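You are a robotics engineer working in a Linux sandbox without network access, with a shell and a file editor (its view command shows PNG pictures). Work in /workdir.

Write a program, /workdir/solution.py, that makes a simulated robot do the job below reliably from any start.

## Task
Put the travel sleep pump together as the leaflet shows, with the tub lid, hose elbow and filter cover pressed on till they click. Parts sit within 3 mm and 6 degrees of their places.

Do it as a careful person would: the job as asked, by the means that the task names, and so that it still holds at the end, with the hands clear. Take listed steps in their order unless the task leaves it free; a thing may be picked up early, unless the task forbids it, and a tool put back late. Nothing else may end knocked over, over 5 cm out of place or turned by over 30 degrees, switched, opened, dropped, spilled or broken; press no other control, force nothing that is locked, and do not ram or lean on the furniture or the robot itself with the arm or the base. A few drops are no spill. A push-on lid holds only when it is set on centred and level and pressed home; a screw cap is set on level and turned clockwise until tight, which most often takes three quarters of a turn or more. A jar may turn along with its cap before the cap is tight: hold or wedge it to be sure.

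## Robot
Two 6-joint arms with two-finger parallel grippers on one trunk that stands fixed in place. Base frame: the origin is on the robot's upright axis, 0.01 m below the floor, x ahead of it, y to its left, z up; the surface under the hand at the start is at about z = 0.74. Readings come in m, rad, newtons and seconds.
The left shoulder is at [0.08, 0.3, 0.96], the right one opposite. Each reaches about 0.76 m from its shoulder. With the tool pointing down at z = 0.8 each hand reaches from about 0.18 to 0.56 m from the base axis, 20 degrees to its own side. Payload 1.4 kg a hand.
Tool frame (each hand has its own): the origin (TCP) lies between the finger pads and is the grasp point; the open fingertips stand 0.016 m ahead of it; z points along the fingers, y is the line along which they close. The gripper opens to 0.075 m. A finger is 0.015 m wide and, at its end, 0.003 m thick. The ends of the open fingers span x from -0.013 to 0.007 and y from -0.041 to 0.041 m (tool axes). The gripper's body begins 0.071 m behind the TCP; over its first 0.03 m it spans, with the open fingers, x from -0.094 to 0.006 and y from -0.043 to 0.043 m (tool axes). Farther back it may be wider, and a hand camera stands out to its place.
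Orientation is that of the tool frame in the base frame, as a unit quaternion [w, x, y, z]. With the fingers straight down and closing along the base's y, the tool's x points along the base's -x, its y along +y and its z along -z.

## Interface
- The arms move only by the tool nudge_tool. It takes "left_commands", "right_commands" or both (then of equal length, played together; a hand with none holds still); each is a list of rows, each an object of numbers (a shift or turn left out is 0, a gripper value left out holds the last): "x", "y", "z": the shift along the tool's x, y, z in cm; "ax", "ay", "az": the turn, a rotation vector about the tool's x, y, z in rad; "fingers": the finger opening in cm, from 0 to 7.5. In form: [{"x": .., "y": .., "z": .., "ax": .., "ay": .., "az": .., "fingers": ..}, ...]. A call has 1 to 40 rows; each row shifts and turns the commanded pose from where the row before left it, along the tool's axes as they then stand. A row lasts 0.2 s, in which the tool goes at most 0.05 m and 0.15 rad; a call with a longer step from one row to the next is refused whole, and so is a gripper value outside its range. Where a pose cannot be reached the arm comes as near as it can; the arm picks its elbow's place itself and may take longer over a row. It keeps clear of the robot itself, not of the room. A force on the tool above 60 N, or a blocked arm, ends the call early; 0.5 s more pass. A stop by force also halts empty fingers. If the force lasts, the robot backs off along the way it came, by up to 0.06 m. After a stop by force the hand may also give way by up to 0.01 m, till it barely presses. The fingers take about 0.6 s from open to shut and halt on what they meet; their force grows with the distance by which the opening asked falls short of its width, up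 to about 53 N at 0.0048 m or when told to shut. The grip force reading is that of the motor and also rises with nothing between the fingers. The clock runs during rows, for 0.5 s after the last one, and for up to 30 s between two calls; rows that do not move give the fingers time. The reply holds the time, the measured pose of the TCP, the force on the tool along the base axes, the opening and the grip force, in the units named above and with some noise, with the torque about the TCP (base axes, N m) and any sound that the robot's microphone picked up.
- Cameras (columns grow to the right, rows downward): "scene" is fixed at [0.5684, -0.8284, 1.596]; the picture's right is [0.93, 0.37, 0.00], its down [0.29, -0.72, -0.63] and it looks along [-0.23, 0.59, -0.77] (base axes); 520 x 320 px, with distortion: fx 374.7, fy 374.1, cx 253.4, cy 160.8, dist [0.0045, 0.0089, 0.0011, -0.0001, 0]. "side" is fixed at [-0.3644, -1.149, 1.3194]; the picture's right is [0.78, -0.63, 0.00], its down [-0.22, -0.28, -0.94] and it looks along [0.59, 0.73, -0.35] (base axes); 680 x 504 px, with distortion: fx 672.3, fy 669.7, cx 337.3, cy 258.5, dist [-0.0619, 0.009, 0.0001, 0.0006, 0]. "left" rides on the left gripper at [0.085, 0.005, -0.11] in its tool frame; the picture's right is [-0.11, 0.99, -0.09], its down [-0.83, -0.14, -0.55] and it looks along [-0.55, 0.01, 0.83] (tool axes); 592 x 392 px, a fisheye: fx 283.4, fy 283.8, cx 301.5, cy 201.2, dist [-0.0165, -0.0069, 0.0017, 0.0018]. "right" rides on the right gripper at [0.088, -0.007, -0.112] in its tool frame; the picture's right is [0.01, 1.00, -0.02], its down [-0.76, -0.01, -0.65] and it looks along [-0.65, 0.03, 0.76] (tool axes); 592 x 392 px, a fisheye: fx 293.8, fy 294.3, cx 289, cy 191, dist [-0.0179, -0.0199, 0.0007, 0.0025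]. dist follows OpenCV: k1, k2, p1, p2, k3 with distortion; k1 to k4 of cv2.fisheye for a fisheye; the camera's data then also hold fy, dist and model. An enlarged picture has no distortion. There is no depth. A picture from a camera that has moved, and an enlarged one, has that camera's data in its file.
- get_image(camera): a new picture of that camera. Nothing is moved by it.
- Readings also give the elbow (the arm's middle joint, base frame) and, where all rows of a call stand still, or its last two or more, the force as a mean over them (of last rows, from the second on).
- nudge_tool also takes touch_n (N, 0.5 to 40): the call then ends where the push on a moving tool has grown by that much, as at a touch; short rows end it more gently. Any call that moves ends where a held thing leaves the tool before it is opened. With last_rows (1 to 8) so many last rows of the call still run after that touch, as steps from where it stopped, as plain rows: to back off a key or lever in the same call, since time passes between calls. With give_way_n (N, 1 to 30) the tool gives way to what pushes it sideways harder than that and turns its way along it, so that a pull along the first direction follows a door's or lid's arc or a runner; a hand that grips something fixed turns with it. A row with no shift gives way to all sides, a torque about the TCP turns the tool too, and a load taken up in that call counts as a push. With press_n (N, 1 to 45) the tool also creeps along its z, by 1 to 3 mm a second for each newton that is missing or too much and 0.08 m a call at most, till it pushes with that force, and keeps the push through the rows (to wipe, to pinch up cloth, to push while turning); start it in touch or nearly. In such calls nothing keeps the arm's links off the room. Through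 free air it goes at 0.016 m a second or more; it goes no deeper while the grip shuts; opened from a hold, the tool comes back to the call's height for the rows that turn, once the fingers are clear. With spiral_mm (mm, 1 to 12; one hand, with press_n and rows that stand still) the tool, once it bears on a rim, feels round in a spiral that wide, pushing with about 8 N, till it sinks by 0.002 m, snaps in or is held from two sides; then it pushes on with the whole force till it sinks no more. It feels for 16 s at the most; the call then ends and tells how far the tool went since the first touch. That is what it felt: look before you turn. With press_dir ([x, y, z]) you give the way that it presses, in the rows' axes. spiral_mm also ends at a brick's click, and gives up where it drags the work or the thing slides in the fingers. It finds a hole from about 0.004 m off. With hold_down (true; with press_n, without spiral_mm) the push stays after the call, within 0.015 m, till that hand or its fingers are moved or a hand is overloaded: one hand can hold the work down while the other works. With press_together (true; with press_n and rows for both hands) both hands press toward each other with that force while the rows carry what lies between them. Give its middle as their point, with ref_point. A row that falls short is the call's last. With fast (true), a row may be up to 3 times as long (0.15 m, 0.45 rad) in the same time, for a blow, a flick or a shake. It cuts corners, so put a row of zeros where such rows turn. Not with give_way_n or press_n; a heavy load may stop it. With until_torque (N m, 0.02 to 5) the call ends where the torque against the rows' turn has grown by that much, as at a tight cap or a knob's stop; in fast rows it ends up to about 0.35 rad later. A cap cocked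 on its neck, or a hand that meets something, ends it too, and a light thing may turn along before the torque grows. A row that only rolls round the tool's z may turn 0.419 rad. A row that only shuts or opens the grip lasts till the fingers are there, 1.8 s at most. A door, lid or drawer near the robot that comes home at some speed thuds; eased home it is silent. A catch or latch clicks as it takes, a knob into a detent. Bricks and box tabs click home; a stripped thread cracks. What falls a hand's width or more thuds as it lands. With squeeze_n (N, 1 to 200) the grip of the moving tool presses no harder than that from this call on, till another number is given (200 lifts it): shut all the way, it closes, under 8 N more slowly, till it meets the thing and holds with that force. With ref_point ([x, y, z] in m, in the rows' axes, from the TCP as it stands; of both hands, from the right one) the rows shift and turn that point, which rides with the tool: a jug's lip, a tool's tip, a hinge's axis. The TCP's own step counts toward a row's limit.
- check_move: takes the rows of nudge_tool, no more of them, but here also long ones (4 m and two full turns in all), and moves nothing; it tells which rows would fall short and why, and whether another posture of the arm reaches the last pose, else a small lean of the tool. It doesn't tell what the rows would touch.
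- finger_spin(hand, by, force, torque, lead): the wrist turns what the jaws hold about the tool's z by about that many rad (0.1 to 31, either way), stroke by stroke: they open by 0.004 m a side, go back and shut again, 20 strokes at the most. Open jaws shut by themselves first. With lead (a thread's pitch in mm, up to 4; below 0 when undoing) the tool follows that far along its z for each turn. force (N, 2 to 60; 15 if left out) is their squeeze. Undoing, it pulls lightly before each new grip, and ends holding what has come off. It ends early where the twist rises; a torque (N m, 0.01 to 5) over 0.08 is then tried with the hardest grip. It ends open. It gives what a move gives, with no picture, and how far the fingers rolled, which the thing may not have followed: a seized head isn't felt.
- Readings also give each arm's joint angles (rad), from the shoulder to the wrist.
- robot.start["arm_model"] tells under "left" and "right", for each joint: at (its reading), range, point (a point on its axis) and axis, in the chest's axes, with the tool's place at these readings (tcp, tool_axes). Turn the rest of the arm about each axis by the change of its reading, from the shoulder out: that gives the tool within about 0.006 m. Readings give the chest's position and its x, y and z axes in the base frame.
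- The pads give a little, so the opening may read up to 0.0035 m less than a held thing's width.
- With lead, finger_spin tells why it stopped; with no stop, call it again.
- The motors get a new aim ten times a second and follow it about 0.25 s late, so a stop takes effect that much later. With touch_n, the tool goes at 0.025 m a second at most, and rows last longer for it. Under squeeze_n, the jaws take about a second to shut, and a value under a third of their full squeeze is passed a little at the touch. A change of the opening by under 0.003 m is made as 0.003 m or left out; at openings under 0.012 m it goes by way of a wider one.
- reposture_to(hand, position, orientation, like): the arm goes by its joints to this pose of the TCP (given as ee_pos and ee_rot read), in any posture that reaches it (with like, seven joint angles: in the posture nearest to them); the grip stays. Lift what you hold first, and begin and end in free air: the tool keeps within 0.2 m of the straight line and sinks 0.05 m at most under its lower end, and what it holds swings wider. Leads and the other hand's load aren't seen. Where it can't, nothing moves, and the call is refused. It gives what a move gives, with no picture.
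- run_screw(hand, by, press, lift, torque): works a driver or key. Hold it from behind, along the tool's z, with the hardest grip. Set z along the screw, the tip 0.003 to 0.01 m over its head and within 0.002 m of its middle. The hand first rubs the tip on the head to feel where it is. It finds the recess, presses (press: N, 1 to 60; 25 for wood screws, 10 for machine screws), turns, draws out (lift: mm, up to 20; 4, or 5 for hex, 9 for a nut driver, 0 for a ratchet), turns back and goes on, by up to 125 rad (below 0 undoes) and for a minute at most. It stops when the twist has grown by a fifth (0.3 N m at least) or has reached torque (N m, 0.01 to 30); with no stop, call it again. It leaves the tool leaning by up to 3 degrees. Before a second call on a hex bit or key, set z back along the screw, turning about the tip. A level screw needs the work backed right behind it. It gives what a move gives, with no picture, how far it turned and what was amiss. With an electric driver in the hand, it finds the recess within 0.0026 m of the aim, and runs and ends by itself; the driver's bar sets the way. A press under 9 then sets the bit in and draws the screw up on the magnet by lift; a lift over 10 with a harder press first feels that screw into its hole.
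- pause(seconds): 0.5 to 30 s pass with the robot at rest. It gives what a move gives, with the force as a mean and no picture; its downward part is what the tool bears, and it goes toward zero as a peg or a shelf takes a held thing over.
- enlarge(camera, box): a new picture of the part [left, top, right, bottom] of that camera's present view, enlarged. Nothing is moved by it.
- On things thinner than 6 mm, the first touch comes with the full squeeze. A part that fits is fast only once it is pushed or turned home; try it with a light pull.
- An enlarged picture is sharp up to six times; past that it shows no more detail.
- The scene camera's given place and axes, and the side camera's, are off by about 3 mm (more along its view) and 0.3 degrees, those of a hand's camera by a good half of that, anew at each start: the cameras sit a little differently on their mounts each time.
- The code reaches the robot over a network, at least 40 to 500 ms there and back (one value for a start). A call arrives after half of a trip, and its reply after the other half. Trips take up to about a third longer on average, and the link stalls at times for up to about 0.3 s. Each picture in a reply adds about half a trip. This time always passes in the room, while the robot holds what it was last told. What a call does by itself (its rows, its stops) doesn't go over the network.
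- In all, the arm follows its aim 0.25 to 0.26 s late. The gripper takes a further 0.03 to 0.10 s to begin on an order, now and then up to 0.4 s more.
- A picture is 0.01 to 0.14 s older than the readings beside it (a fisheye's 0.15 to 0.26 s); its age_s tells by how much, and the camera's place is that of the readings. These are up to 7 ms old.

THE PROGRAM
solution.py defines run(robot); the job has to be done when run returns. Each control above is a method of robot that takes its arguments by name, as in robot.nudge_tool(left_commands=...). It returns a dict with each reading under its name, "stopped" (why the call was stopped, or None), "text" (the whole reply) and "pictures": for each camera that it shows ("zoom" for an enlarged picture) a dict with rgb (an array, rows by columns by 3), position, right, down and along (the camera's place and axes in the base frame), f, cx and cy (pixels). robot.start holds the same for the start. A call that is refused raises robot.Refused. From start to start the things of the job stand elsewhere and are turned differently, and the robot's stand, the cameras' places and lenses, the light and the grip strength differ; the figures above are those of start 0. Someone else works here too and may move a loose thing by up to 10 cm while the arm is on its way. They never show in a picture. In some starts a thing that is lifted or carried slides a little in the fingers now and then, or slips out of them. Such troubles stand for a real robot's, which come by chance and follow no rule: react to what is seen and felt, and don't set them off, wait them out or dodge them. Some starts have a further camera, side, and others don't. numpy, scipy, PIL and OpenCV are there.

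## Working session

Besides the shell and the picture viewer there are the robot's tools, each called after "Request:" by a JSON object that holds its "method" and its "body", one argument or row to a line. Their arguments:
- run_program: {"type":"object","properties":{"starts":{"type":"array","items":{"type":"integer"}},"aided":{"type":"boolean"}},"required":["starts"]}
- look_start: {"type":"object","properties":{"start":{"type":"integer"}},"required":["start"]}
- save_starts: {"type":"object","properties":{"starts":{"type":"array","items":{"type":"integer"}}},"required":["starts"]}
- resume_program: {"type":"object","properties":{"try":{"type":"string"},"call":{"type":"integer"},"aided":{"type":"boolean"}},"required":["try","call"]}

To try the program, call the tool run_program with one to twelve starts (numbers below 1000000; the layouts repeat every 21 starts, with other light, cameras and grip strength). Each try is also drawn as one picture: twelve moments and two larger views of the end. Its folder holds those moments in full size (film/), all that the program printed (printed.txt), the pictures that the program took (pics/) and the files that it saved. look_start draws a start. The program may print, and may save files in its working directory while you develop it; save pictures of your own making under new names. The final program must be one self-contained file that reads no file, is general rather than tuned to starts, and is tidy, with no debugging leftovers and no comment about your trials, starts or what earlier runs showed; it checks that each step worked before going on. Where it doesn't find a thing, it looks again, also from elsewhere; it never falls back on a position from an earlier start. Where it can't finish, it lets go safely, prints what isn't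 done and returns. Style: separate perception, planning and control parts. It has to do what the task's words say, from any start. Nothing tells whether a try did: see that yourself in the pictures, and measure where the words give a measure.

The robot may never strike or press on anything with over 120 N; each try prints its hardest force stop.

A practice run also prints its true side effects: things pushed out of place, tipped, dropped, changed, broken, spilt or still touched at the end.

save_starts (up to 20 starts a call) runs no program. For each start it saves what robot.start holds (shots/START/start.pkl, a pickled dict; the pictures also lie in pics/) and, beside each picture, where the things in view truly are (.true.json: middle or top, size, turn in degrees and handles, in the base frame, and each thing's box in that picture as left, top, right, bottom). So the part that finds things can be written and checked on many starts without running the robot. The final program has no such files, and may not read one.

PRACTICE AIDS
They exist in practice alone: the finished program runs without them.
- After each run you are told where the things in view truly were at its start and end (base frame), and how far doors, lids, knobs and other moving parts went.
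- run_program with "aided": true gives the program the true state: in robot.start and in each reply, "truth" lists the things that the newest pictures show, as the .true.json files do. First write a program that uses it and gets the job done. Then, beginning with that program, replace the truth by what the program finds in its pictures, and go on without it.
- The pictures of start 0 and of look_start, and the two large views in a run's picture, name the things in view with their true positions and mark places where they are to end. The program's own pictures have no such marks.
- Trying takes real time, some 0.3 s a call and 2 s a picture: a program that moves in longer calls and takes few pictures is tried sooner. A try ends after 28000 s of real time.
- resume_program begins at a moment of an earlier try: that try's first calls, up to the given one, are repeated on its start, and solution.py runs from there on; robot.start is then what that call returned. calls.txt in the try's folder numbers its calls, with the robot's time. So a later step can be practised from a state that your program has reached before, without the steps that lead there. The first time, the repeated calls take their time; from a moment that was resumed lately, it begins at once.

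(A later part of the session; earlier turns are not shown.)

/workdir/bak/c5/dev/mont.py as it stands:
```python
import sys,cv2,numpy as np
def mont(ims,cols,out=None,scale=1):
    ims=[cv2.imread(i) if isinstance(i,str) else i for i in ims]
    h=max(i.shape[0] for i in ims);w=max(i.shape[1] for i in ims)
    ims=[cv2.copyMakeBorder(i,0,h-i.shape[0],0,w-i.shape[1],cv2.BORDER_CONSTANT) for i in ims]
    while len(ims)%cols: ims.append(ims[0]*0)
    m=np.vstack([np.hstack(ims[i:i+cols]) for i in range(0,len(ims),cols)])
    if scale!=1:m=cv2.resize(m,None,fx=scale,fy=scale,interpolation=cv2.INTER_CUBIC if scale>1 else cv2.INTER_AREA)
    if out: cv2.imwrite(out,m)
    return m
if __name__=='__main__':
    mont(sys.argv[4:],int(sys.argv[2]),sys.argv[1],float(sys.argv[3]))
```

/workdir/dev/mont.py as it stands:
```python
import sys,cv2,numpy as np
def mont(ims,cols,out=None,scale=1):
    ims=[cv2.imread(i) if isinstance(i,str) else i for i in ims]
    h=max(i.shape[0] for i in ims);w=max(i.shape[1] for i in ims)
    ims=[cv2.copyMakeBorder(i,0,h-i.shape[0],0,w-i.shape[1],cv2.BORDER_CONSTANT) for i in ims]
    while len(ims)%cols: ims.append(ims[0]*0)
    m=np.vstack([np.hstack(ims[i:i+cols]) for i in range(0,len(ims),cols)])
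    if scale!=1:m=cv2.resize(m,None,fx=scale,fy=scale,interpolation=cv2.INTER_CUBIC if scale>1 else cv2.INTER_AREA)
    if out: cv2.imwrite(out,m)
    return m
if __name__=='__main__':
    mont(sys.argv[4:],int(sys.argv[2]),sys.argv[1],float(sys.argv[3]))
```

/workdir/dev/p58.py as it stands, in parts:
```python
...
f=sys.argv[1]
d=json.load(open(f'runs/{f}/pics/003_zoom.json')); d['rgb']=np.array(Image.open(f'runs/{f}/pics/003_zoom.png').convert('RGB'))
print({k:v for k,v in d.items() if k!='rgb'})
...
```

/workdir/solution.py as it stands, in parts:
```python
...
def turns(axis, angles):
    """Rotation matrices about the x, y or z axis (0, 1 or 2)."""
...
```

View /workdir/view/c156.png

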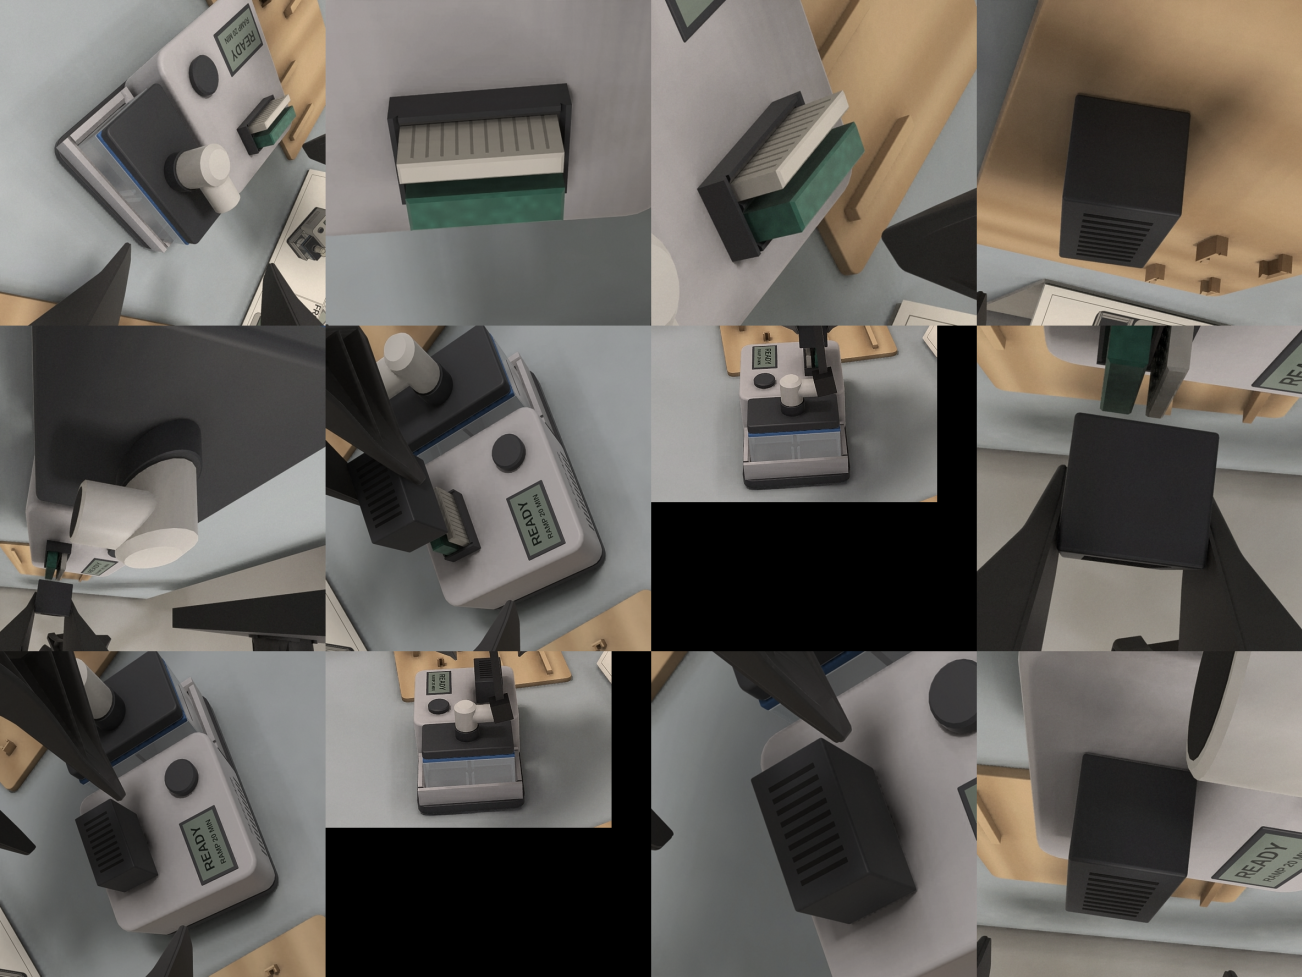

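```bash
cd /workdir; cat > dev/endcheck.py <<'EOF'
import sys,numpy as np
sys.path.insert(0,'/workdir'); import solution as S
SC=[1.0349,.9852,.9803,1.0143,.9443,.9889,.9549,.9258,1.015,.9454,.9247,.9247,.9658,1.005,1.0503,.9306,1.031,.9258,1.049,.9399,.9961]
H=[60,51,9,30,46,30,30,34]
def check(start,text):
    # order as listed: pump tub baffle seal pleated coarse lid elbow cover; mm and degrees
    rows=[None if r.strip()=='-' else np.array(r.split(),float) for r in text.split(';')]
    p=rows[0]; s=SC[start%21]; R=S.turns(2,np.radians(p[3])); out=[]; wd=wa=0
    for part,h,i in zip(S.PARTS,H,(1,2,3,6,7,4,5,8)):
        r=rows[i]
        if r is None: out.append('  -   '); continue
        want=(part.seat*1e3+(0,10.25*(i==7),h/2-47))*s
        d=np.linalg.norm(R.T@(r[:3]-p[:3])-want); m=360 if i==7 else 180; a=abs((r[3]-p[3]+m/2)%m-m/2)
        out.append('%.1f/%d°'%(d,a)); wd=max(wd,d); wa=max(wa,a)
    print(start,*out,'| worst %.1f mm %d°'%(wd,wa))
for line in sys.stdin:
    a,b=line.split(':'); check(int(a),b)
EOF
OPENBLAS_NUM_THREADS=1 python -B dev/endcheck.py <<'EOF'
97: 479 106 781 -39;531 63 780 141;531 63 779 -39;531 64 810 -39;460 153 831 -40;468 163 831 -39;531 63 826 -39;537 71 850 -40;465 159 833 -40
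99: 543 -5 775 -42;589 -46 774 -42;589 -46 773 138;590 -46 802 -42;527 40 821 -42;535 49 821 138;589 -46 817 -42;596 -39 839 -43;532 45 823 138
102: 498 -133 771 46;547 -84 770 -135;546 -85 770 -135;547 -85 802 -135;447 -149 824 -134;436 -140 824 46;547 -84 818 -135;539 -77 844 46;441 -144 826 -134
109: 444 -19 776 126;408 31 775 -54;408 31 775 -54;408 31 804 126;451 -66 823 126;441 -74 823 126;408 31 819 126;400 25 841 126;445 -71 825 -53
112: 542 -111 765 -32;594 -143 764 -32;594 -144 764 148;594 -143 793 148;519 -70 812 148;525 -59 812 148;594 -143 807 -32;599 -135 829 -32;522 -64 814 -32
115: 453 -12 764 140;407 28 763 140;407 28 762 140;407 28 791 -41;471 -56 810 140;463 -65 810 -40;407 28 806 139;400 21 828 136;466 -61 812 -41
117: 501 21 779 163;440 40 778 163;440 40 778 163;440 39 808 -17;536 -14 827 -17;532 -26 828 163;440 40 823 -17;437 30 846 164;533 -22 829 163
118: 479 106 781 -39;531 64 780 141;530 64 779 -39;531 64 810 -39;459 153 831 -39;468 163 831 -39;531 64 826 -40;537 72 850 -39;465 159 833 -39
119: 440 -198 777 -9;509 -209 776 171;509 -209 775 171;509 -210 808 171;397 -166 830 -9;399 -152 830 -9;509 -209 824 171;510 -199 850 -9;398 -158 832 -9
120: 543 -5 775 -42;590 -46 774 -42;590 -46 773 138;590 -46 802 -41;527 40 821 -42;535 49 821 138;590 -46 817 -41;597 -39 839 -42;532 45 823 138
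121: 514 -82 787 -7;581 -90 786 173;581 -90 786 -7;581 -90 818 173;471 -52 839 173;473 -38 840 -7;581 -90 834 -7;582 -80 859 -6;472 -44 841 -7
156: 494 83 766 -100;483 22 765 80;483 22 764 -100;484 22 794 -100;524 121 813 79;-;483 22 808 80;493 20 831 -100;531 120 815 80
EOF
python dev/lint.py; grep -n -E 'open\(|pickle|sys\.|os\.|truth|print\(|sleep\(' solution.py; echo; grep -n '#' solution.py | grep -v '=====' | sed 's/.*#/#/' | cut -c1-110
```

```text
97 1.3/0° 1.4/0° 1.1/0° 1.5/0° 1.6/1° 1.0/1° 0.9/0° 1.3/1° | worst 1.6 mm 1°
99 0.4/0° 0.7/0° 1.5/0° 0.5/0° 1.3/1° 0.6/0° 0.6/0° 1.0/0° | worst 1.5 mm 1°
102 1.2/1° 1.9/1° 2.0/1° 1.4/1° 1.4/0° 0.7/0° 1.2/0° 0.4/0° | worst 2.0 mm 1°
109 0.8/0° 0.9/0° 0.8/0° 0.8/0° 1.2/0° 0.9/0° 0.6/0° 0.8/1° | worst 1.2 mm 1°
112 0.4/0° 0.8/0° 0.6/0° 0.4/0° 0.6/0° 0.9/0° 0.9/0° 0.5/0° | worst 0.9 mm 0°
115 1.1/0° 1.2/0° 1.2/1° 1.1/1° 1.1/4° 0.5/0° 0.5/0° 0.8/1° | worst 1.2 mm 4°
117 0.4/0° 0.6/0° 0.7/0° 0.4/0° 0.4/1° 0.4/0° 0.8/0° 1.2/0° | worst 1.2 mm 1°
118 0.5/0° 0.8/0° 1.1/0° 0.9/1° 1.1/0° 0.4/0° 0.9/0° 1.3/0° | worst 1.3 mm 1°
119 0.6/0° 0.7/0° 1.3/0° 1.0/0° 0.8/0° 0.7/0° 0.7/0° 0.9/0° | worst 1.3 mm 0°
120 1.4/0° 1.5/0° 1.5/1° 1.4/1° 2.2/0° 0.6/0° 0.6/0° 1.0/0° | worst 2.2 mm 1°
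121 0.6/0° 0.8/0° 0.7/0° 0.6/0° 0.9/1° 0.6/0° 1.5/0° 0.5/0° | worst 1.5 mm 1°
156 0.5/0° 0.8/0° 1.0/0° 1.1/0° 0.9/0° 0.3/1°   -    0.8/0° | worst 1.1 mm 1°
2595 lines 135202 chars
978:    def is_open(self):
1309:    """How far a body that was matched in one picture may be from the truth."""
2141:            if not arm.is_open() and Obstacles(self.world, arm).clearance(arm, arm.posture[None], WIDEST) > 2:
2387:        if not arm.is_open():
2591:        print("Stopped, since %s. Not done: %s." % (reason, ", ".join(part.name for part in job.undone)))
2593:        print("The pump is put together.")

# Geometry: poses are 4 x 4 matrices, lengths are metres.
# Models: the arms, the cameras and the things of the job.
# an elbow straighter than this follows its aim badly
# Bounds on a colour's lightness, its red over blue and its green over magenta, as logarithms.
# the normals on both sides of an edge
# how well an edge shows as an outline and as a crease
# whether the inner side of an outline is dark or bright
# The hand in its tool frame, in millimetres. A section is (z, least x, most x, least y, most y); for
# a finger, y counts outward from its pad.
# Perception: laying the models onto the pictures, and what is believed from that.
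# marks run together when seen at a graze
# the posture at which the offsets leave the TCP in place
# rad of the elbow that may go into keeping it there
# the share of a thing's contour that has to lie on edges for it to count as seen
# a fit with less may confirm a belief, but not shift it
# in squared standard deviations
# about how high above the table a loose part may lie
# what someone else may do to a thing
# the greatest length of edges that it accounts for in a picture
# Planning: grasps, viewpoints and paths that are in reach and touch nothing.
# how far above a grasp the hand stops to look
# a clearance of this many allowances is as good as any
# what setting a part down costs beyond the two carries
# Control: moving the arms, handling one part, and the job as a whole.
# of the joints, in N m / rad
# of that part of their give which the readings miss
# a leaning hand slides outward as it bears down
# the arm can push no harder in this posture
# what may befall a loose thing
# and a held one, in tool axes
# fingertips that get this far below the top of a seated part have not met it
# how far a part goes in before its twist is undone
# fingers that close farther hold nothing
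# the most newtons with which a part is pushed while it is still held
# a thin part is taken with the fingertips on what it lies on
# too little of it is in its guides for them to centre it
# Things that are easy to tell come first, since they may hide the others or look like them.
# for one part
# before a part is looked for anew
```

```bash
cd /workdir; F=""; for s in 97 99 102 109 112 115 117 118 119 120 121 156; do F="$F $(ls runs/049_start$s/film/11_*.png)"; done; python dev/mont.py view/ends49.png 4 0.75 $F; python -c "
from PIL import Image; print(Image.open('view/ends49.png').size)"; for s in 97 99 102 109 112 115 117 118 119 120 121 156; do echo -n "$s: repost $(grep -c reposture runs/049_start$s/calls.txt); "; done; echo; grep -n reposture runs/049_start112/calls.txt | cut -c1-60; head -3 runs/049_start112/calls.txt; awk '{ $1="";$2="";$3=""; print }' runs/049_start*/calls.txt | cut -c1-100 | sort | uniq -c | sort -rn | head -20
```

```text
(1920, 900)
97: repost 10; 99: repost 10; 102: repost 10; 109: repost 10; 112: repost 11; 115: repost 9; 117: repost 10; 118: repost 10; 119: repost 10; 120: repost 9; 121: repost 10; 156: repost 10; 
140:140 218.1 s reposture_to
207:207 302.4 s reposture_to
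256:256 359.2 s reposture_to
342:342 464.0 s reposture_to
384:384 542.4 s reposture_to
415:415 615.5 s reposture_to
473:473 692.1 s reposture_to
532:532 779.0 s reposture_to
568:568 855.2 s reposture_to
613:613 923.3 s reposture_to
740:740 1091.0 s reposture_to
1 0.2 s enlarge
2 0.5 s enlarge
3 0.8 s enlarge
   4764    nudge_tool
   3142    enlarge
    119    reposture_to
```

View /workdir/view/ends49.png

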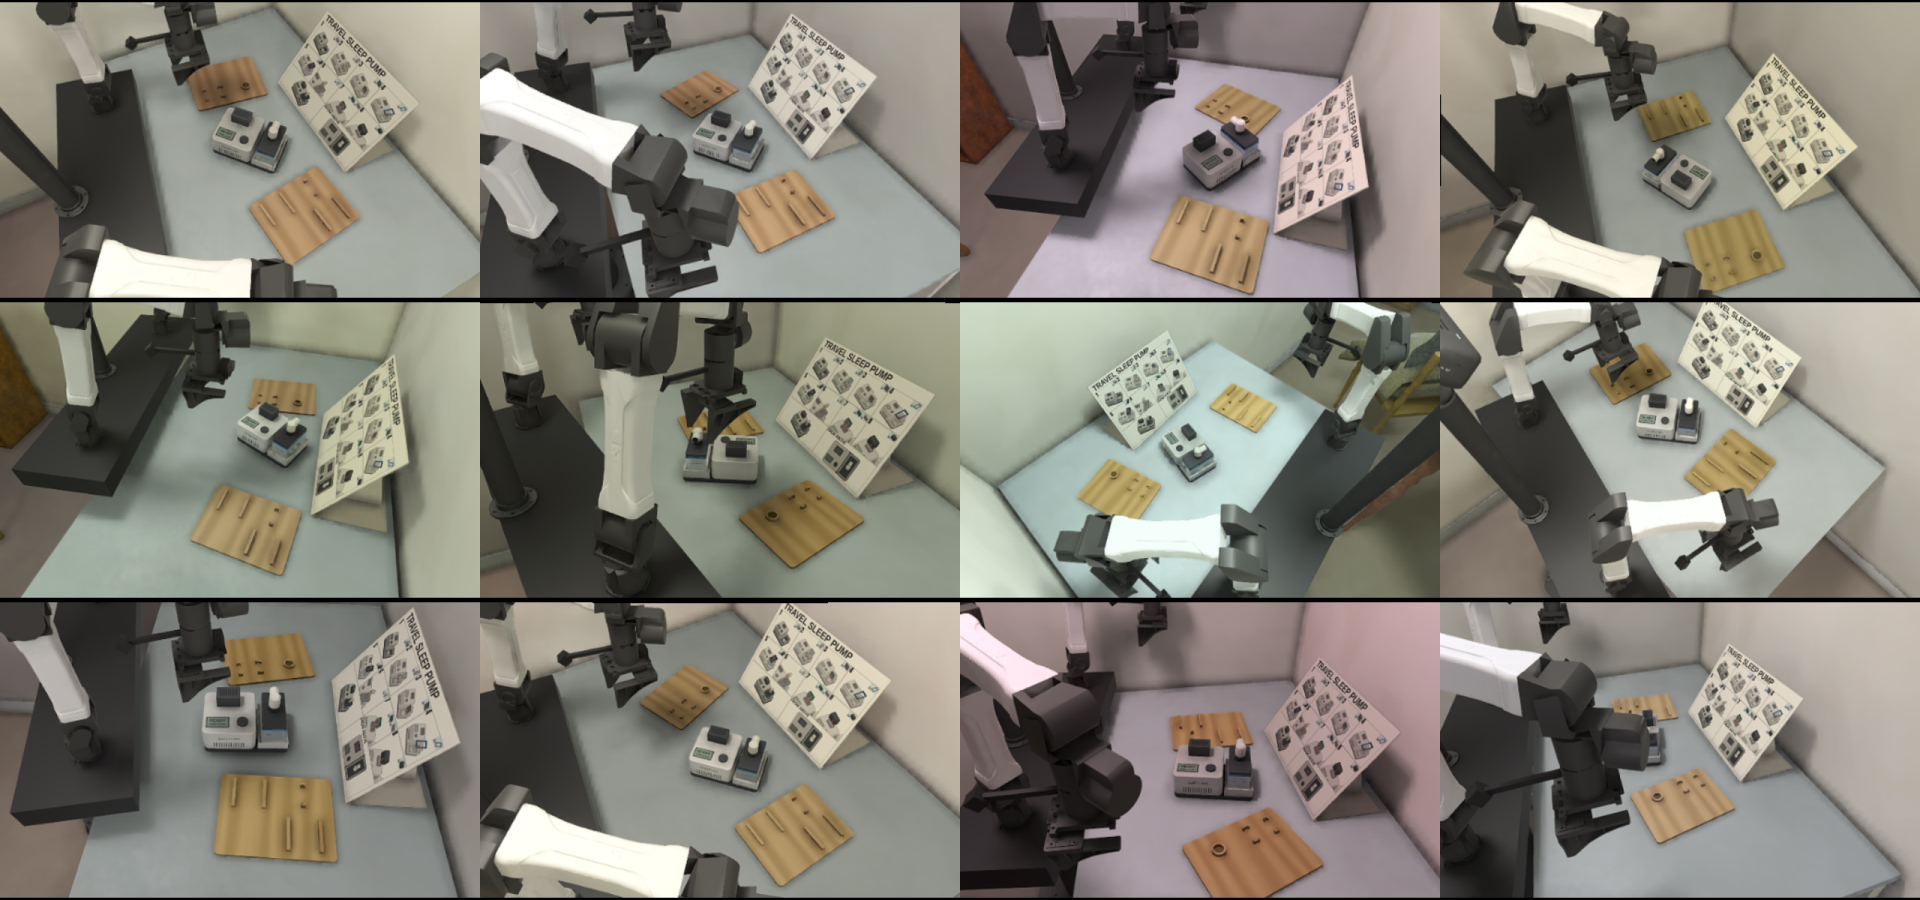

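```bash
cd /workdir; P=runs/049_start112/pics; L=$(ls $P | grep png | awk -F_ '$1>655' ); echo $L | wc -w; echo $L | sed 's/_zoom.png//g'; python dev/mont.py view/c112.png 10 0.25 $(for f in $L; do echo $P/$f; done)
```

```text
28
663 664 665 666 667 671 674 680 683 684 685 686 689 690 691 692 724 725 726 727 758 759 760 761 792 793 794 795
```

Request:
{"method": "run_program", "body": {
  "starts": [122,124,125,126,127,128,129,131,132,134,137,177]
}}

```text
start 122: the program ran to its end; ended at 832 s after 568 calls; force stops 0; side effects: none; picture: runs/050_start122/film.png
truly, at the start (base frame, m): travel sleep pump middle [0.498, -0.086, 0.78], turned 61.0 degrees; water tub middle [0.39, -0.409, 0.772], turned 130.0 degrees; baffle middle [0.591, -0.341, 0.768], turned -22.0 degrees; tub seal middle [0.458, -0.342, 0.756], turned 45.0 degrees; pleated filter middle [0.528, 0.153, 0.758], turned 62.0 degrees; coarse filter middle [0.71, 0.027, 0.751], turned 84.0 degrees; tub lid middle [0.553, -0.451, 0.769], turned -143.0 degrees; hose elbow middle [0.706, 0.265, 0.75], turned 89.0 degrees; filter cover middle [0.544, 0.218, 0.76], turned -123.0 degrees; parts board middle [0.512, -0.381, 0.747], turned -97.0 degrees
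truly, at the end (base frame, m): travel sleep pump middle [0.498, -0.086, 0.78], turned 61.0 degrees; water tub middle [0.527, -0.033, 0.78], turned -119.0 degrees; baffle middle [0.527, -0.033, 0.779], turned 61.0 degrees; tub seal middle [0.527, -0.033, 0.808], turned 61.0 degrees; pleated filter middle [0.459, -0.112, 0.827], turned 61.0 degrees; coarse filter middle [0.448, -0.106, 0.827], turned 61.0 degrees; tub lid middle [0.527, -0.033, 0.822], turned -119.0 degrees; hose elbow middle [0.519, -0.029, 0.845], turned 61.0 degrees; filter cover middle [0.452, -0.108, 0.829], turned -120.0 degrees; parts board middle [0.512, -0.381, 0.747], turned -97.0 degrees
The pump is put together.

start 124: the program ran to its end; ended at 940 s after 625 calls; force stops 0; side effects: none; picture: runs/050_start124/film.png
truly, at the start (base frame, m): travel sleep pump middle [0.527, -0.13, 0.765], turned 78.0 degrees; water tub middle [0.471, 0.074, 0.757], turned 93.0 degrees; baffle middle [0.646, 0.177, 0.753], turned -10.0 degrees; tub seal middle [0.49, 0.179, 0.741], turned 108.0 degrees; pleated filter middle [0.416, -0.429, 0.743], turned 123.0 degrees; coarse filter middle [0.57, -0.377, 0.743], turned -178.0 degrees; tub lid middle [0.645, 0.105, 0.754], turned -78.0 degrees; hose elbow middle [0.487, -0.329, 0.741], turned -132.0 degrees; filter cover middle [0.43, -0.324, 0.745], turned 10.0 degrees; parts board middle [0.519, -0.407, 0.73], turned -91.0 degrees
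truly, at the end (base frame, m): travel sleep pump middle [0.527, -0.13, 0.765], turned 78.0 degrees; water tub middle [0.54, -0.069, 0.764], turned 78.0 degrees; baffle middle [0.539, -0.069, 0.764], turned -102.0 degrees; tub seal middle [0.54, -0.068, 0.793], turned 78.0 degrees; pleated filter middle [0.497, -0.166, 0.812], turned -102.0 degrees; coarse filter middle [0.485, -0.164, 0.812], turned -102.0 degrees; tub lid middle [0.54, -0.069, 0.808], turned -102.0 degrees; hose elbow middle [0.53, -0.067, 0.83], turned 78.0 degrees; filter cover middle [0.489, -0.165, 0.814], turned 78.0 degrees; parts board middle [0.519, -0.407, 0.73], turned -91.0 degrees
The pump is put together.

start 125: the program ran to its end; ended at 898 s after 632 calls; force stops 0; side effects: none; picture: runs/050_start125/film.png
truly, at the start (base frame, m): travel sleep pump middle [0.416, 0.008, 0.779], turned 165.0 degrees; water tub middle [0.399, -0.375, 0.77], turned -25.0 degrees; baffle middle [0.626, -0.353, 0.765], turned -59.0 degrees; tub seal middle [0.53, -0.267, 0.752], turned 93.0 degrees; pleated filter middle [0.455, 0.178, 0.755], turned -142.0 degrees; coarse filter middle [0.56, 0.196, 0.755], turned 30.0 degrees; tub lid middle [0.586, -0.425, 0.767], turned -117.0 degrees; hose elbow middle [0.675, 0.144, 0.752], turned -87.0 degrees; filter cover middle [0.481, 0.295, 0.757], turned 67.0 degrees; parts board middle [0.554, -0.354, 0.743], turned -117.0 degrees
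truly, at the end (base frame, m): travel sleep pump middle [0.416, 0.008, 0.779], turned 165.0 degrees; water tub middle [0.353, 0.026, 0.778], turned -15.0 degrees; baffle middle [0.353, 0.026, 0.777], turned -15.0 degrees; tub seal middle [0.353, 0.026, 0.808], turned 165.0 degrees; pleated filter middle [0.454, -0.026, 0.828], turned 165.0 degrees; coarse filter middle [0.45, -0.039, 0.828], turned -15.0 degrees; tub lid middle [0.353, 0.026, 0.824], turned -15.0 degrees; hose elbow middle [0.35, 0.016, 0.848], turned 165.0 degrees; filter cover middle [0.452, -0.034, 0.83], turned -15.0 degrees; parts board middle [0.554, -0.354, 0.743], turned -117.0 degrees
The pump is put together.

start 126: the program ran to its end; ended at 1057 s after 787 calls; force stops 0; side effects: none; picture: runs/050_start126/film.png
truly, at the start (base frame, m): travel sleep pump middle [0.428, -0.25, 0.788], turned -9.0 degrees; water tub middle [0.469, -0.509, 0.779], turned -32.0 degrees; baffle middle [0.397, -0.495, 0.774], turned 50.0 degrees; tub seal middle [0.3, -0.438, 0.759], turned -58.0 degrees; pleated filter middle [0.411, -0.012, 0.763], turned -159.0 degrees; coarse filter middle [0.42, -0.068, 0.763], turned 100.0 degrees; tub lid middle [0.353, -0.581, 0.776], turned -97.0 degrees; hose elbow middle [0.449, 0.039, 0.761], turned -45.0 degrees; filter cover middle [0.581, 0.037, 0.766], turned -10.0 degrees; parts board middle [0.325, -0.503, 0.751], turned -129.0 degrees
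truly, at the end (base frame, m): travel sleep pump middle [0.428, -0.25, 0.788], turned -9.0 degrees; water tub middle [0.495, -0.261, 0.787], turned -9.0 degrees; baffle middle [0.496, -0.261, 0.787], turned -9.0 degrees; tub seal middle [0.496, -0.261, 0.819], turned 171.0 degrees; pleated filter middle [0.386, -0.218, 0.84], turned 171.0 degrees; coarse filter middle [0.388, -0.205, 0.84], turned 171.0 degrees; tub lid middle [0.495, -0.261, 0.835], turned 171.0 degrees; hose elbow middle [0.497, -0.251, 0.86], turned -9.0 degrees; filter cover middle [0.387, -0.21, 0.842], turned -9.0 degrees; parts board middle [0.325, -0.503, 0.751], turned -129.0 degrees
The pump is put together.

start 127: the program ran to its end; ended at 989 s after 696 calls; force stops 0; side effects: none; picture: runs/050_start127/film.png
truly, at the start (base frame, m): travel sleep pump middle [0.516, -0.035, 0.767], turned -77.0 degrees; water tub middle [0.459, -0.399, 0.758], turned -2.0 degrees; baffle middle [0.56, -0.216, 0.754], turned -65.0 degrees; tub seal middle [0.457, -0.24, 0.741], turned -75.0 degrees; pleated filter middle [0.494, 0.268, 0.744], turned -120.0 degrees; coarse filter middle [0.475, 0.202, 0.744], turned -78.0 degrees; tub lid middle [0.599, -0.299, 0.756], turned -75.0 degrees; hose elbow middle [0.546, 0.21, 0.741], turned 89.0 degrees; filter cover middle [0.464, 0.292, 0.744], turned 158.0 degrees; parts board middle [0.528, -0.27, 0.732], turned -75.0 degrees; parts board middle [0.604, 0.273, 0.73], turned -101.0 degrees
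truly, at the end (base frame, m): travel sleep pump middle [0.516, -0.035, 0.767], turned -77.0 degrees; water tub middle [0.531, -0.099, 0.766], turned 103.0 degrees; baffle middle [0.53, -0.099, 0.766], turned 103.0 degrees; tub seal middle [0.531, -0.099, 0.797], turned -77.0 degrees; pleated filter middle [0.529, 0.014, 0.817], turned -77.0 degrees; coarse filter middle [0.541, 0.016, 0.817], turned -77.0 degrees; tub lid middle [0.531, -0.099, 0.812], turned -77.0 degrees; hose elbow middle [0.54, -0.097, 0.836], turned -78.0 degrees; filter cover middle [0.536, 0.015, 0.819], turned 103.0 degrees; parts board middle [0.528, -0.27, 0.732], turned -75.0 degrees; parts board middle [0.604, 0.273, 0.73], turned -101.0 degrees
The pump is put together.

start 128: the program ran to its end; ended at 1252 s after 773 calls; force stops 0; side effects: none; picture: runs/050_start128/film.png
truly, at the start (base frame, m): travel sleep pump middle [0.431, 0.038, 0.781], turned 163.0 degrees; water tub middle [0.418, -0.364, 0.773], turned 92.0 degrees; baffle middle [0.601, -0.248, 0.768], turned -30.0 degrees; tub seal middle [0.48, -0.215, 0.755], turned -81.0 degrees; pleated filter middle [0.449, 0.235, 0.758], turned -123.0 degrees; coarse filter middle [0.615, 0.285, 0.758], turned 160.0 degrees; tub lid middle [0.588, -0.316, 0.77], turned -74.0 degrees; hose elbow middle [0.458, 0.359, 0.756], turned 88.0 degrees; filter cover middle [0.586, 0.362, 0.76], turned 110.0 degrees; parts board middle [0.547, -0.281, 0.746], turned -92.0 degrees; parts board middle [0.537, 0.294, 0.744], turned -85.0 degrees
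truly, at the end (base frame, m): travel sleep pump middle [0.431, 0.038, 0.781], turned 163.0 degrees; water tub middle [0.369, 0.058, 0.78], turned 163.0 degrees; baffle middle [0.369, 0.058, 0.78], turned -17.0 degrees; tub seal middle [0.369, 0.058, 0.81], turned -17.0 degrees; pleated filter middle [0.466, 0.002, 0.83], turned 163.0 degrees; coarse filter middle [0.463, -0.011, 0.83], turned -17.0 degrees; tub lid middle [0.369, 0.058, 0.826], turned -17.0 degrees; hose elbow middle [0.366, 0.048, 0.849], turned 163.0 degrees; filter cover middle [0.464, -0.006, 0.832], turned 163.0 degrees; parts board middle [0.547, -0.281, 0.746], turned -92.0 degrees; parts board middle [0.537, 0.294, 0.744], turned -85.0 degrees
The pump is put together.

start 129: the program ran to its end; ended at 982 s after 694 calls; force stops 0; side effects: none; picture: runs/050_start129/film.png
truly, at the start (base frame, m): travel sleep pump middle [0.429, -0.042, 0.768], turned 176.0 degrees; water tub middle [0.408, 0.198, 0.759], turned 93.0 degrees; baffle middle [0.595, 0.247, 0.754], turned -8.0 degrees; tub seal middle [0.509, 0.292, 0.741], turned 68.0 degrees; pleated filter middle [0.502, -0.341, 0.744], turned -13.0 degrees; coarse filter middle [0.604, -0.253, 0.744], turned 94.0 degrees; tub lid middle [0.587, 0.155, 0.756], turned 70.0 degrees; hose elbow middle [0.651, -0.368, 0.741], turned -30.0 degrees; filter cover middle [0.49, -0.237, 0.746], turned -101.0 degrees; parts board middle [0.546, 0.229, 0.731], turned -108.0 degrees
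truly, at the end (base frame, m): travel sleep pump middle [0.429, -0.042, 0.768], turned 176.0 degrees; water tub middle [0.363, -0.038, 0.767], turned -4.0 degrees; baffle middle [0.363, -0.038, 0.766], turned -4.0 degrees; tub seal middle [0.362, -0.038, 0.798], turned -4.0 degrees; pleated filter middle [0.473, -0.069, 0.819], turned -4.0 degrees; coarse filter middle [0.473, -0.082, 0.819], turned 177.0 degrees; tub lid middle [0.363, -0.038, 0.814], turned -4.0 degrees; hose elbow middle [0.362, -0.048, 0.838], turned 176.0 degrees; filter cover middle [0.473, -0.077, 0.821], turned 176.0 degrees; parts board middle [0.546, 0.229, 0.731], turned -109.0 degrees
The pump is put together.

start 131: the program ran to its end; ended at 714 s after 564 calls; force stops 0; side effects: none; picture: runs/050_start131/film.png
truly, at the start (base frame, m): travel sleep pump middle [0.447, 0.105, 0.775], turned 88.0 degrees; water tub middle [0.703, 0.343, 0.766], turned -176.0 degrees; baffle middle [0.534, 0.311, 0.762], turned 144.0 degrees; tub seal middle [0.643, 0.241, 0.749], turned 78.0 degrees; pleated filter middle [0.543, -0.194, 0.751], turned -33.0 degrees; coarse filter middle [0.418, -0.332, 0.751], turned -164.0 degrees; tub lid middle [0.571, 0.381, 0.763], turned 69.0 degrees; hose elbow middle [0.541, -0.325, 0.749], turned -59.0 degrees; filter cover middle [0.421, -0.278, 0.753], turned -75.0 degrees; parts board middle [0.466, -0.242, 0.737], turned 83.0 degrees
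truly, at the end (base frame, m): travel sleep pump middle [0.447, 0.105, 0.775], turned 88.0 degrees; water tub middle [0.449, 0.17, 0.774], turned 89.0 degrees; baffle middle [0.449, 0.17, 0.773], turned 89.0 degrees; tub seal middle [0.449, 0.171, 0.804], turned 89.0 degrees; pleated filter middle [0.422, 0.061, 0.824], turned 88.0 degrees; coarse filter middle [0.409, 0.061, 0.824], turned -92.0 degrees; tub lid middle [0.449, 0.17, 0.82], turned 89.0 degrees; hose elbow middle [0.439, 0.17, 0.843], turned 88.0 degrees; filter cover middle [0.414, 0.061, 0.826], turned 88.0 degrees; parts board middle [0.466, -0.242, 0.737], turned 83.0 degrees
The pump is put together.

start 132: the program ran to its end; ended at 837 s after 588 calls; force stops 0; side effects: none; picture: runs/050_start132/film.png
truly, at the start (base frame, m): travel sleep pump middle [0.467, 0.075, 0.768], turned -156.0 degrees; water tub middle [0.526, -0.278, 0.76], turned -95.0 degrees; baffle middle [0.646, -0.154, 0.756], turned -58.0 degrees; tub seal middle [0.554, -0.192, 0.743], turned 91.0 degrees; pleated filter middle [0.418, 0.317, 0.746], turned 135.0 degrees; coarse filter middle [0.379, 0.326, 0.746], turned -71.0 degrees; tub lid middle [0.678, -0.247, 0.756], turned -4.0 degrees; hose elbow middle [0.43, 0.466, 0.743], turned 107.0 degrees; filter cover middle [0.599, 0.307, 0.748], turned 88.0 degrees; parts board middle [0.502, 0.358, 0.732], turned -101.0 degrees
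truly, at the end (base frame, m): travel sleep pump middle [0.467, 0.076, 0.768], turned -156.0 degrees; water tub middle [0.41, 0.05, 0.768], turned 24.0 degrees; baffle middle [0.41, 0.05, 0.767], turned 24.0 degrees; tub seal middle [0.41, 0.051, 0.797], turned -155.0 degrees; pleated filter middle [0.516, 0.073, 0.816], turned -156.0 degrees; coarse filter middle [0.521, 0.061, 0.816], turned -156.0 degrees; tub lid middle [0.41, 0.05, 0.812], turned 25.0 degrees; hose elbow middle [0.414, 0.041, 0.834], turned -156.0 degrees; filter cover middle [0.519, 0.066, 0.818], turned 24.0 degrees; parts board middle [0.502, 0.358, 0.732], turned -101.0 degrees
The pump is put together.

start 134: the program ran to its end; ended at 811 s after 593 calls; force stops 0; side effects: none; picture: runs/050_start134/film.png
truly, at the start (base frame, m): travel sleep pump middle [0.517, -0.053, 0.787], turned 3.0 degrees; water tub middle [0.447, 0.154, 0.778], turned -78.0 degrees; baffle middle [0.55, 0.313, 0.774], turned 113.0 degrees; tub seal middle [0.439, 0.304, 0.761], turned -78.0 degrees; pleated filter middle [0.492, -0.324, 0.763], turned 131.0 degrees; coarse filter middle [0.652, -0.295, 0.763], turned 147.0 degrees; tub lid middle [0.583, 0.236, 0.775], turned 102.0 degrees; hose elbow middle [0.593, 0.164, 0.754], turned -35.0 degrees; filter cover middle [0.665, -0.211, 0.765], turned -59.0 degrees; parts board middle [0.511, 0.27, 0.751], turned -78.0 degrees
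truly, at the end (base frame, m): travel sleep pump middle [0.517, -0.053, 0.787], turned 3.0 degrees; water tub middle [0.584, -0.05, 0.786], turned 3.0 degrees; baffle middle [0.584, -0.05, 0.786], turned -177.0 degrees; tub seal middle [0.584, -0.05, 0.817], turned 3.0 degrees; pleated filter middle [0.47, -0.031, 0.838], turned -177.0 degrees; coarse filter middle [0.469, -0.017, 0.838], turned -177.0 degrees; tub lid middle [0.584, -0.05, 0.833], turned 3.0 degrees; hose elbow middle [0.583, -0.04, 0.858], turned 4.0 degrees; filter cover middle [0.47, -0.022, 0.84], turned 3.0 degrees; parts board middle [0.511, 0.27, 0.751], turned -78.0 degrees
The pump is put together.

start 137: the program ran to its end; ended at 744 s after 566 calls; force stops 0; side effects: none; picture: runs/050_start137/film.png
truly, at the start (base frame, m): travel sleep pump middle [0.57, 0.076, 0.768], turned -47.0 degrees; water tub middle [0.444, -0.292, 0.76], turned -99.0 degrees; baffle middle [0.509, -0.103, 0.755], turned 97.0 degrees; tub seal middle [0.405, -0.186, 0.743], turned 147.0 degrees; pleated filter middle [0.41, 0.234, 0.746], turned -79.0 degrees; coarse filter middle [0.471, 0.438, 0.738], turned -17.0 degrees; tub lid middle [0.556, -0.199, 0.757], turned -39.0 degrees; hose elbow middle [0.422, 0.308, 0.744], turned 44.0 degrees; filter cover middle [0.624, 0.323, 0.744], turned 66.0 degrees; parts board middle [0.483, 0.291, 0.733], turned -79.0 degrees; parts board middle [0.474, -0.184, 0.735], turned -59.0 degrees
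truly, at the end (base frame, m): travel sleep pump middle [0.57, 0.076, 0.768], turned -47.0 degrees; water tub middle [0.611, 0.031, 0.767], turned -48.0 degrees; baffle middle [0.61, 0.031, 0.766], turned 132.0 degrees; tub seal middle [0.61, 0.031, 0.795], turned 132.0 degrees; pleated filter middle [0.558, 0.122, 0.814], turned -47.0 degrees; coarse filter middle [0.566, 0.13, 0.814], turned -47.0 degrees; tub lid middle [0.611, 0.031, 0.81], turned -48.0 degrees; hose elbow middle [0.618, 0.038, 0.832], turned -47.0 degrees; filter cover middle [0.563, 0.127, 0.816], turned 133.0 degrees; parts board middle [0.483, 0.291, 0.733], turned -79.0 degrees; parts board middle [0.474, -0.184, 0.735], turned -59.0 degrees
The pump is put together.

start 177: the program ran to its end; ended at 933 s after 697 calls; force stops 0; side effects: none; picture: runs/050_start177/film.png
truly, at the start (base frame, m): travel sleep pump middle [0.494, 0.084, 0.766], turned -100.0 degrees; water tub middle [0.465, -0.338, 0.754], turned 68.0 degrees; baffle middle [0.501, 0.294, 0.753], turned 41.0 degrees; tub seal middle [0.618, 0.279, 0.741], turned -90.0 degrees; pleated filter middle [0.616, -0.128, 0.743], turned 20.0 degrees; coarse filter middle [0.614, 0.199, 0.726], turned 135.0 degrees; tub lid middle [0.499, 0.378, 0.754], turned 127.0 degrees; hose elbow middle [0.673, -0.237, 0.741], turned 79.0 degrees; filter cover middle [0.546, -0.252, 0.745], turned 29.0 degrees
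truly, at the end (base frame, m): travel sleep pump middle [0.493, 0.084, 0.766], turned -100.0 degrees; water tub middle [0.482, 0.023, 0.765], turned 80.0 degrees; baffle middle [0.482, 0.023, 0.764], turned -100.0 degrees; tub seal middle [0.482, 0.023, 0.793], turned -100.0 degrees; pleated filter middle [0.523, 0.121, 0.813], turned 80.0 degrees; coarse filter middle [0.535, 0.12, 0.813], turned 80.0 degrees; tub lid middle [0.482, 0.023, 0.808], turned 80.0 degrees; hose elbow middle [0.492, 0.021, 0.831], turned -100.0 degrees; filter cover middle [0.53, 0.12, 0.815], turned 80.0 degrees
The pump is put together.
```

```bash
cd /workdir; OPENBLAS_NUM_THREADS=1 python -B dev/endcheck.py <<'EOF'
122: 498 -86 780 61;527 -33 780 -119;527 -33 779 61;527 -33 808 61;459 -112 827 61;448 -106 827 61;527 -33 822 -119;519 -29 845 61;452 -108 829 -120
124: 527 -130 765 78;540 -69 764 78;539 -69 764 -102;540 -68 793 78;497 -166 812 -102;485 -164 812 -102;540 -69 808 -102;530 -67 830 78;489 -165 814 78
125: 416 8 779 165;353 26 778 -15;353 26 777 -15;353 26 808 165;454 -26 828 165;450 -39 828 -15;353 26 824 -15;350 16 848 165;452 -34 830 -15
126: 428 -250 788 -9;495 -261 787 -9;496 -261 787 -9;496 -261 819 171;386 -218 840 171;388 -205 840 171;495 -261 835 171;497 -251 860 -9;387 -210 842 -9
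127: 516 -35 767 -77;531 -99 766 103;530 -99 766 103;531 -99 797 -77;529 14 817 -77;541 16 817 -77;531 -99 812 -77;540 -97 836 -78;536 15 819 103
128: 431 38 781 163;369 58 780 163;369 58 780 -17;369 58 810 -17;466 2 830 163;463 -11 830 -17;369 58 826 -17;366 48 849 163;464 -6 832 163
129: 429 -42 768 176;363 -38 767 -4;363 -38 766 -4;362 -38 798 -4;473 -69 819 -4;473 -82 819 177;363 -38 814 -4;362 -48 838 176;473 -77 821 176
131: 447 105 775 88;449 170 774 89;449 170 773 89;449 171 804 89;422 61 824 88;409 61 824 -92;449 170 820 89;439 170 843 88;414 61 826 88
132: 467 76 768 -156;410 50 768 24;410 50 767 24;410 51 797 -155;516 73 816 -156;521 61 816 -156;410 50 812 25;414 41 834 -156;519 66 818 24
134: 517 -53 787 3;584 -50 786 3;584 -50 786 -177;584 -50 817 3;470 -31 838 -177;469 -17 838 -177;584 -50 833 3;583 -40 858 4;470 -22 840 3
137: 570 76 768 -47;611 31 767 -48;610 31 766 132;610 31 795 132;558 122 814 -47;566 130 814 -47;611 31 810 -48;618 38 832 -47;563 127 816 133
177: 493 84 766 -100;482 23 765 80;482 23 764 -100;482 23 793 -100;523 121 813 80;535 120 813 80;482 23 808 80;492 21 831 -100;530 120 815 80
EOF
cmp solution.py runs/050_start177/solution.py && cmp solution.py runs/049_start97/solution.py && echo "same file"
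for s in 122 124 125 126 127 128 129 131 132 134 137 177; do echo -n "$s: repost $(grep -c reposture runs/050_start$s/calls.txt); "; done; echo
F=""; for s in 122 124 125 126 127 128 129 131 132 134 137 177; do F="$F $(ls runs/050_start$s/film/11_*.png)"; done; python dev/mont.py view/ends50.png 4 0.6 $F
for s in 126 128; do P=runs/050_start$s/pics; python dev/mont.py view/c$s.png 13 0.24 $(ls $P/*.png | tail -n +36); done
```

```text
122 1.2/0° 0.9/0° 0.9/0° 0.8/0° 1.2/0° 1.1/0° 0.9/0° 0.3/1° | worst 1.2 mm 1°
124 0.3/0° 1.0/0° 1.3/0° 0.4/0° 0.8/0° 1.2/0° 1.2/0° 0.5/0° | worst 1.3 mm 0°
125 1.1/0° 1.2/0° 1.3/0° 1.2/0° 1.0/0° 1.5/0° 1.1/0° 1.7/0° | worst 1.7 mm 0°
126 0.6/0° 0.8/0° 0.6/0° 0.6/0° 0.8/0° 0.3/0° 0.6/0° 0.5/0° | worst 0.8 mm 0°
127 0.7/0° 1.0/0° 1.0/0° 0.8/0° 1.1/1° 0.9/0° 1.3/0° 0.8/0° | worst 1.3 mm 1°
128 1.1/0° 1.2/0° 1.1/0° 1.2/0° 0.8/0° 0.6/0° 1.2/0° 1.2/0° | worst 1.2 mm 0°
129 1.0/0° 1.1/0° 0.7/0° 1.0/0° 0.9/0° 0.7/0° 1.5/1° 1.0/0° | worst 1.5 mm 1°
131 0.4/1° 0.6/1° 0.9/1° 0.4/1° 1.1/0° 0.7/0° 1.1/0° 1.2/0° | worst 1.2 mm 1°
132 1.2/0° 0.8/0° 1.0/1° 0.9/1° 0.9/0° 0.7/0° 0.4/0° 0.6/0° | worst 1.2 mm 1°
134 0.5/0° 0.7/0° 0.6/0° 0.5/0° 1.0/1° 0.3/0° 0.7/0° 1.1/0° | worst 1.1 mm 1°
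137 0.7/1° 1.8/1° 1.8/1° 0.7/1° 0.7/0° 0.4/0° 0.9/0° 0.8/0° | worst 1.8 mm 1°
177 0.5/0° 0.8/0° 1.3/0° 1.1/0° 0.9/0° 1.0/0° 0.4/0° 1.0/0° | worst 1.3 mm 0°
same file
122: repost 9; 124: repost 10; 125: repost 11; 126: repost 10; 127: repost 9; 128: repost 14; 129: repost 11; 131: repost 9; 132: repost 10; 134: repost 9; 137: repost 9; 177: repost 10; 
```

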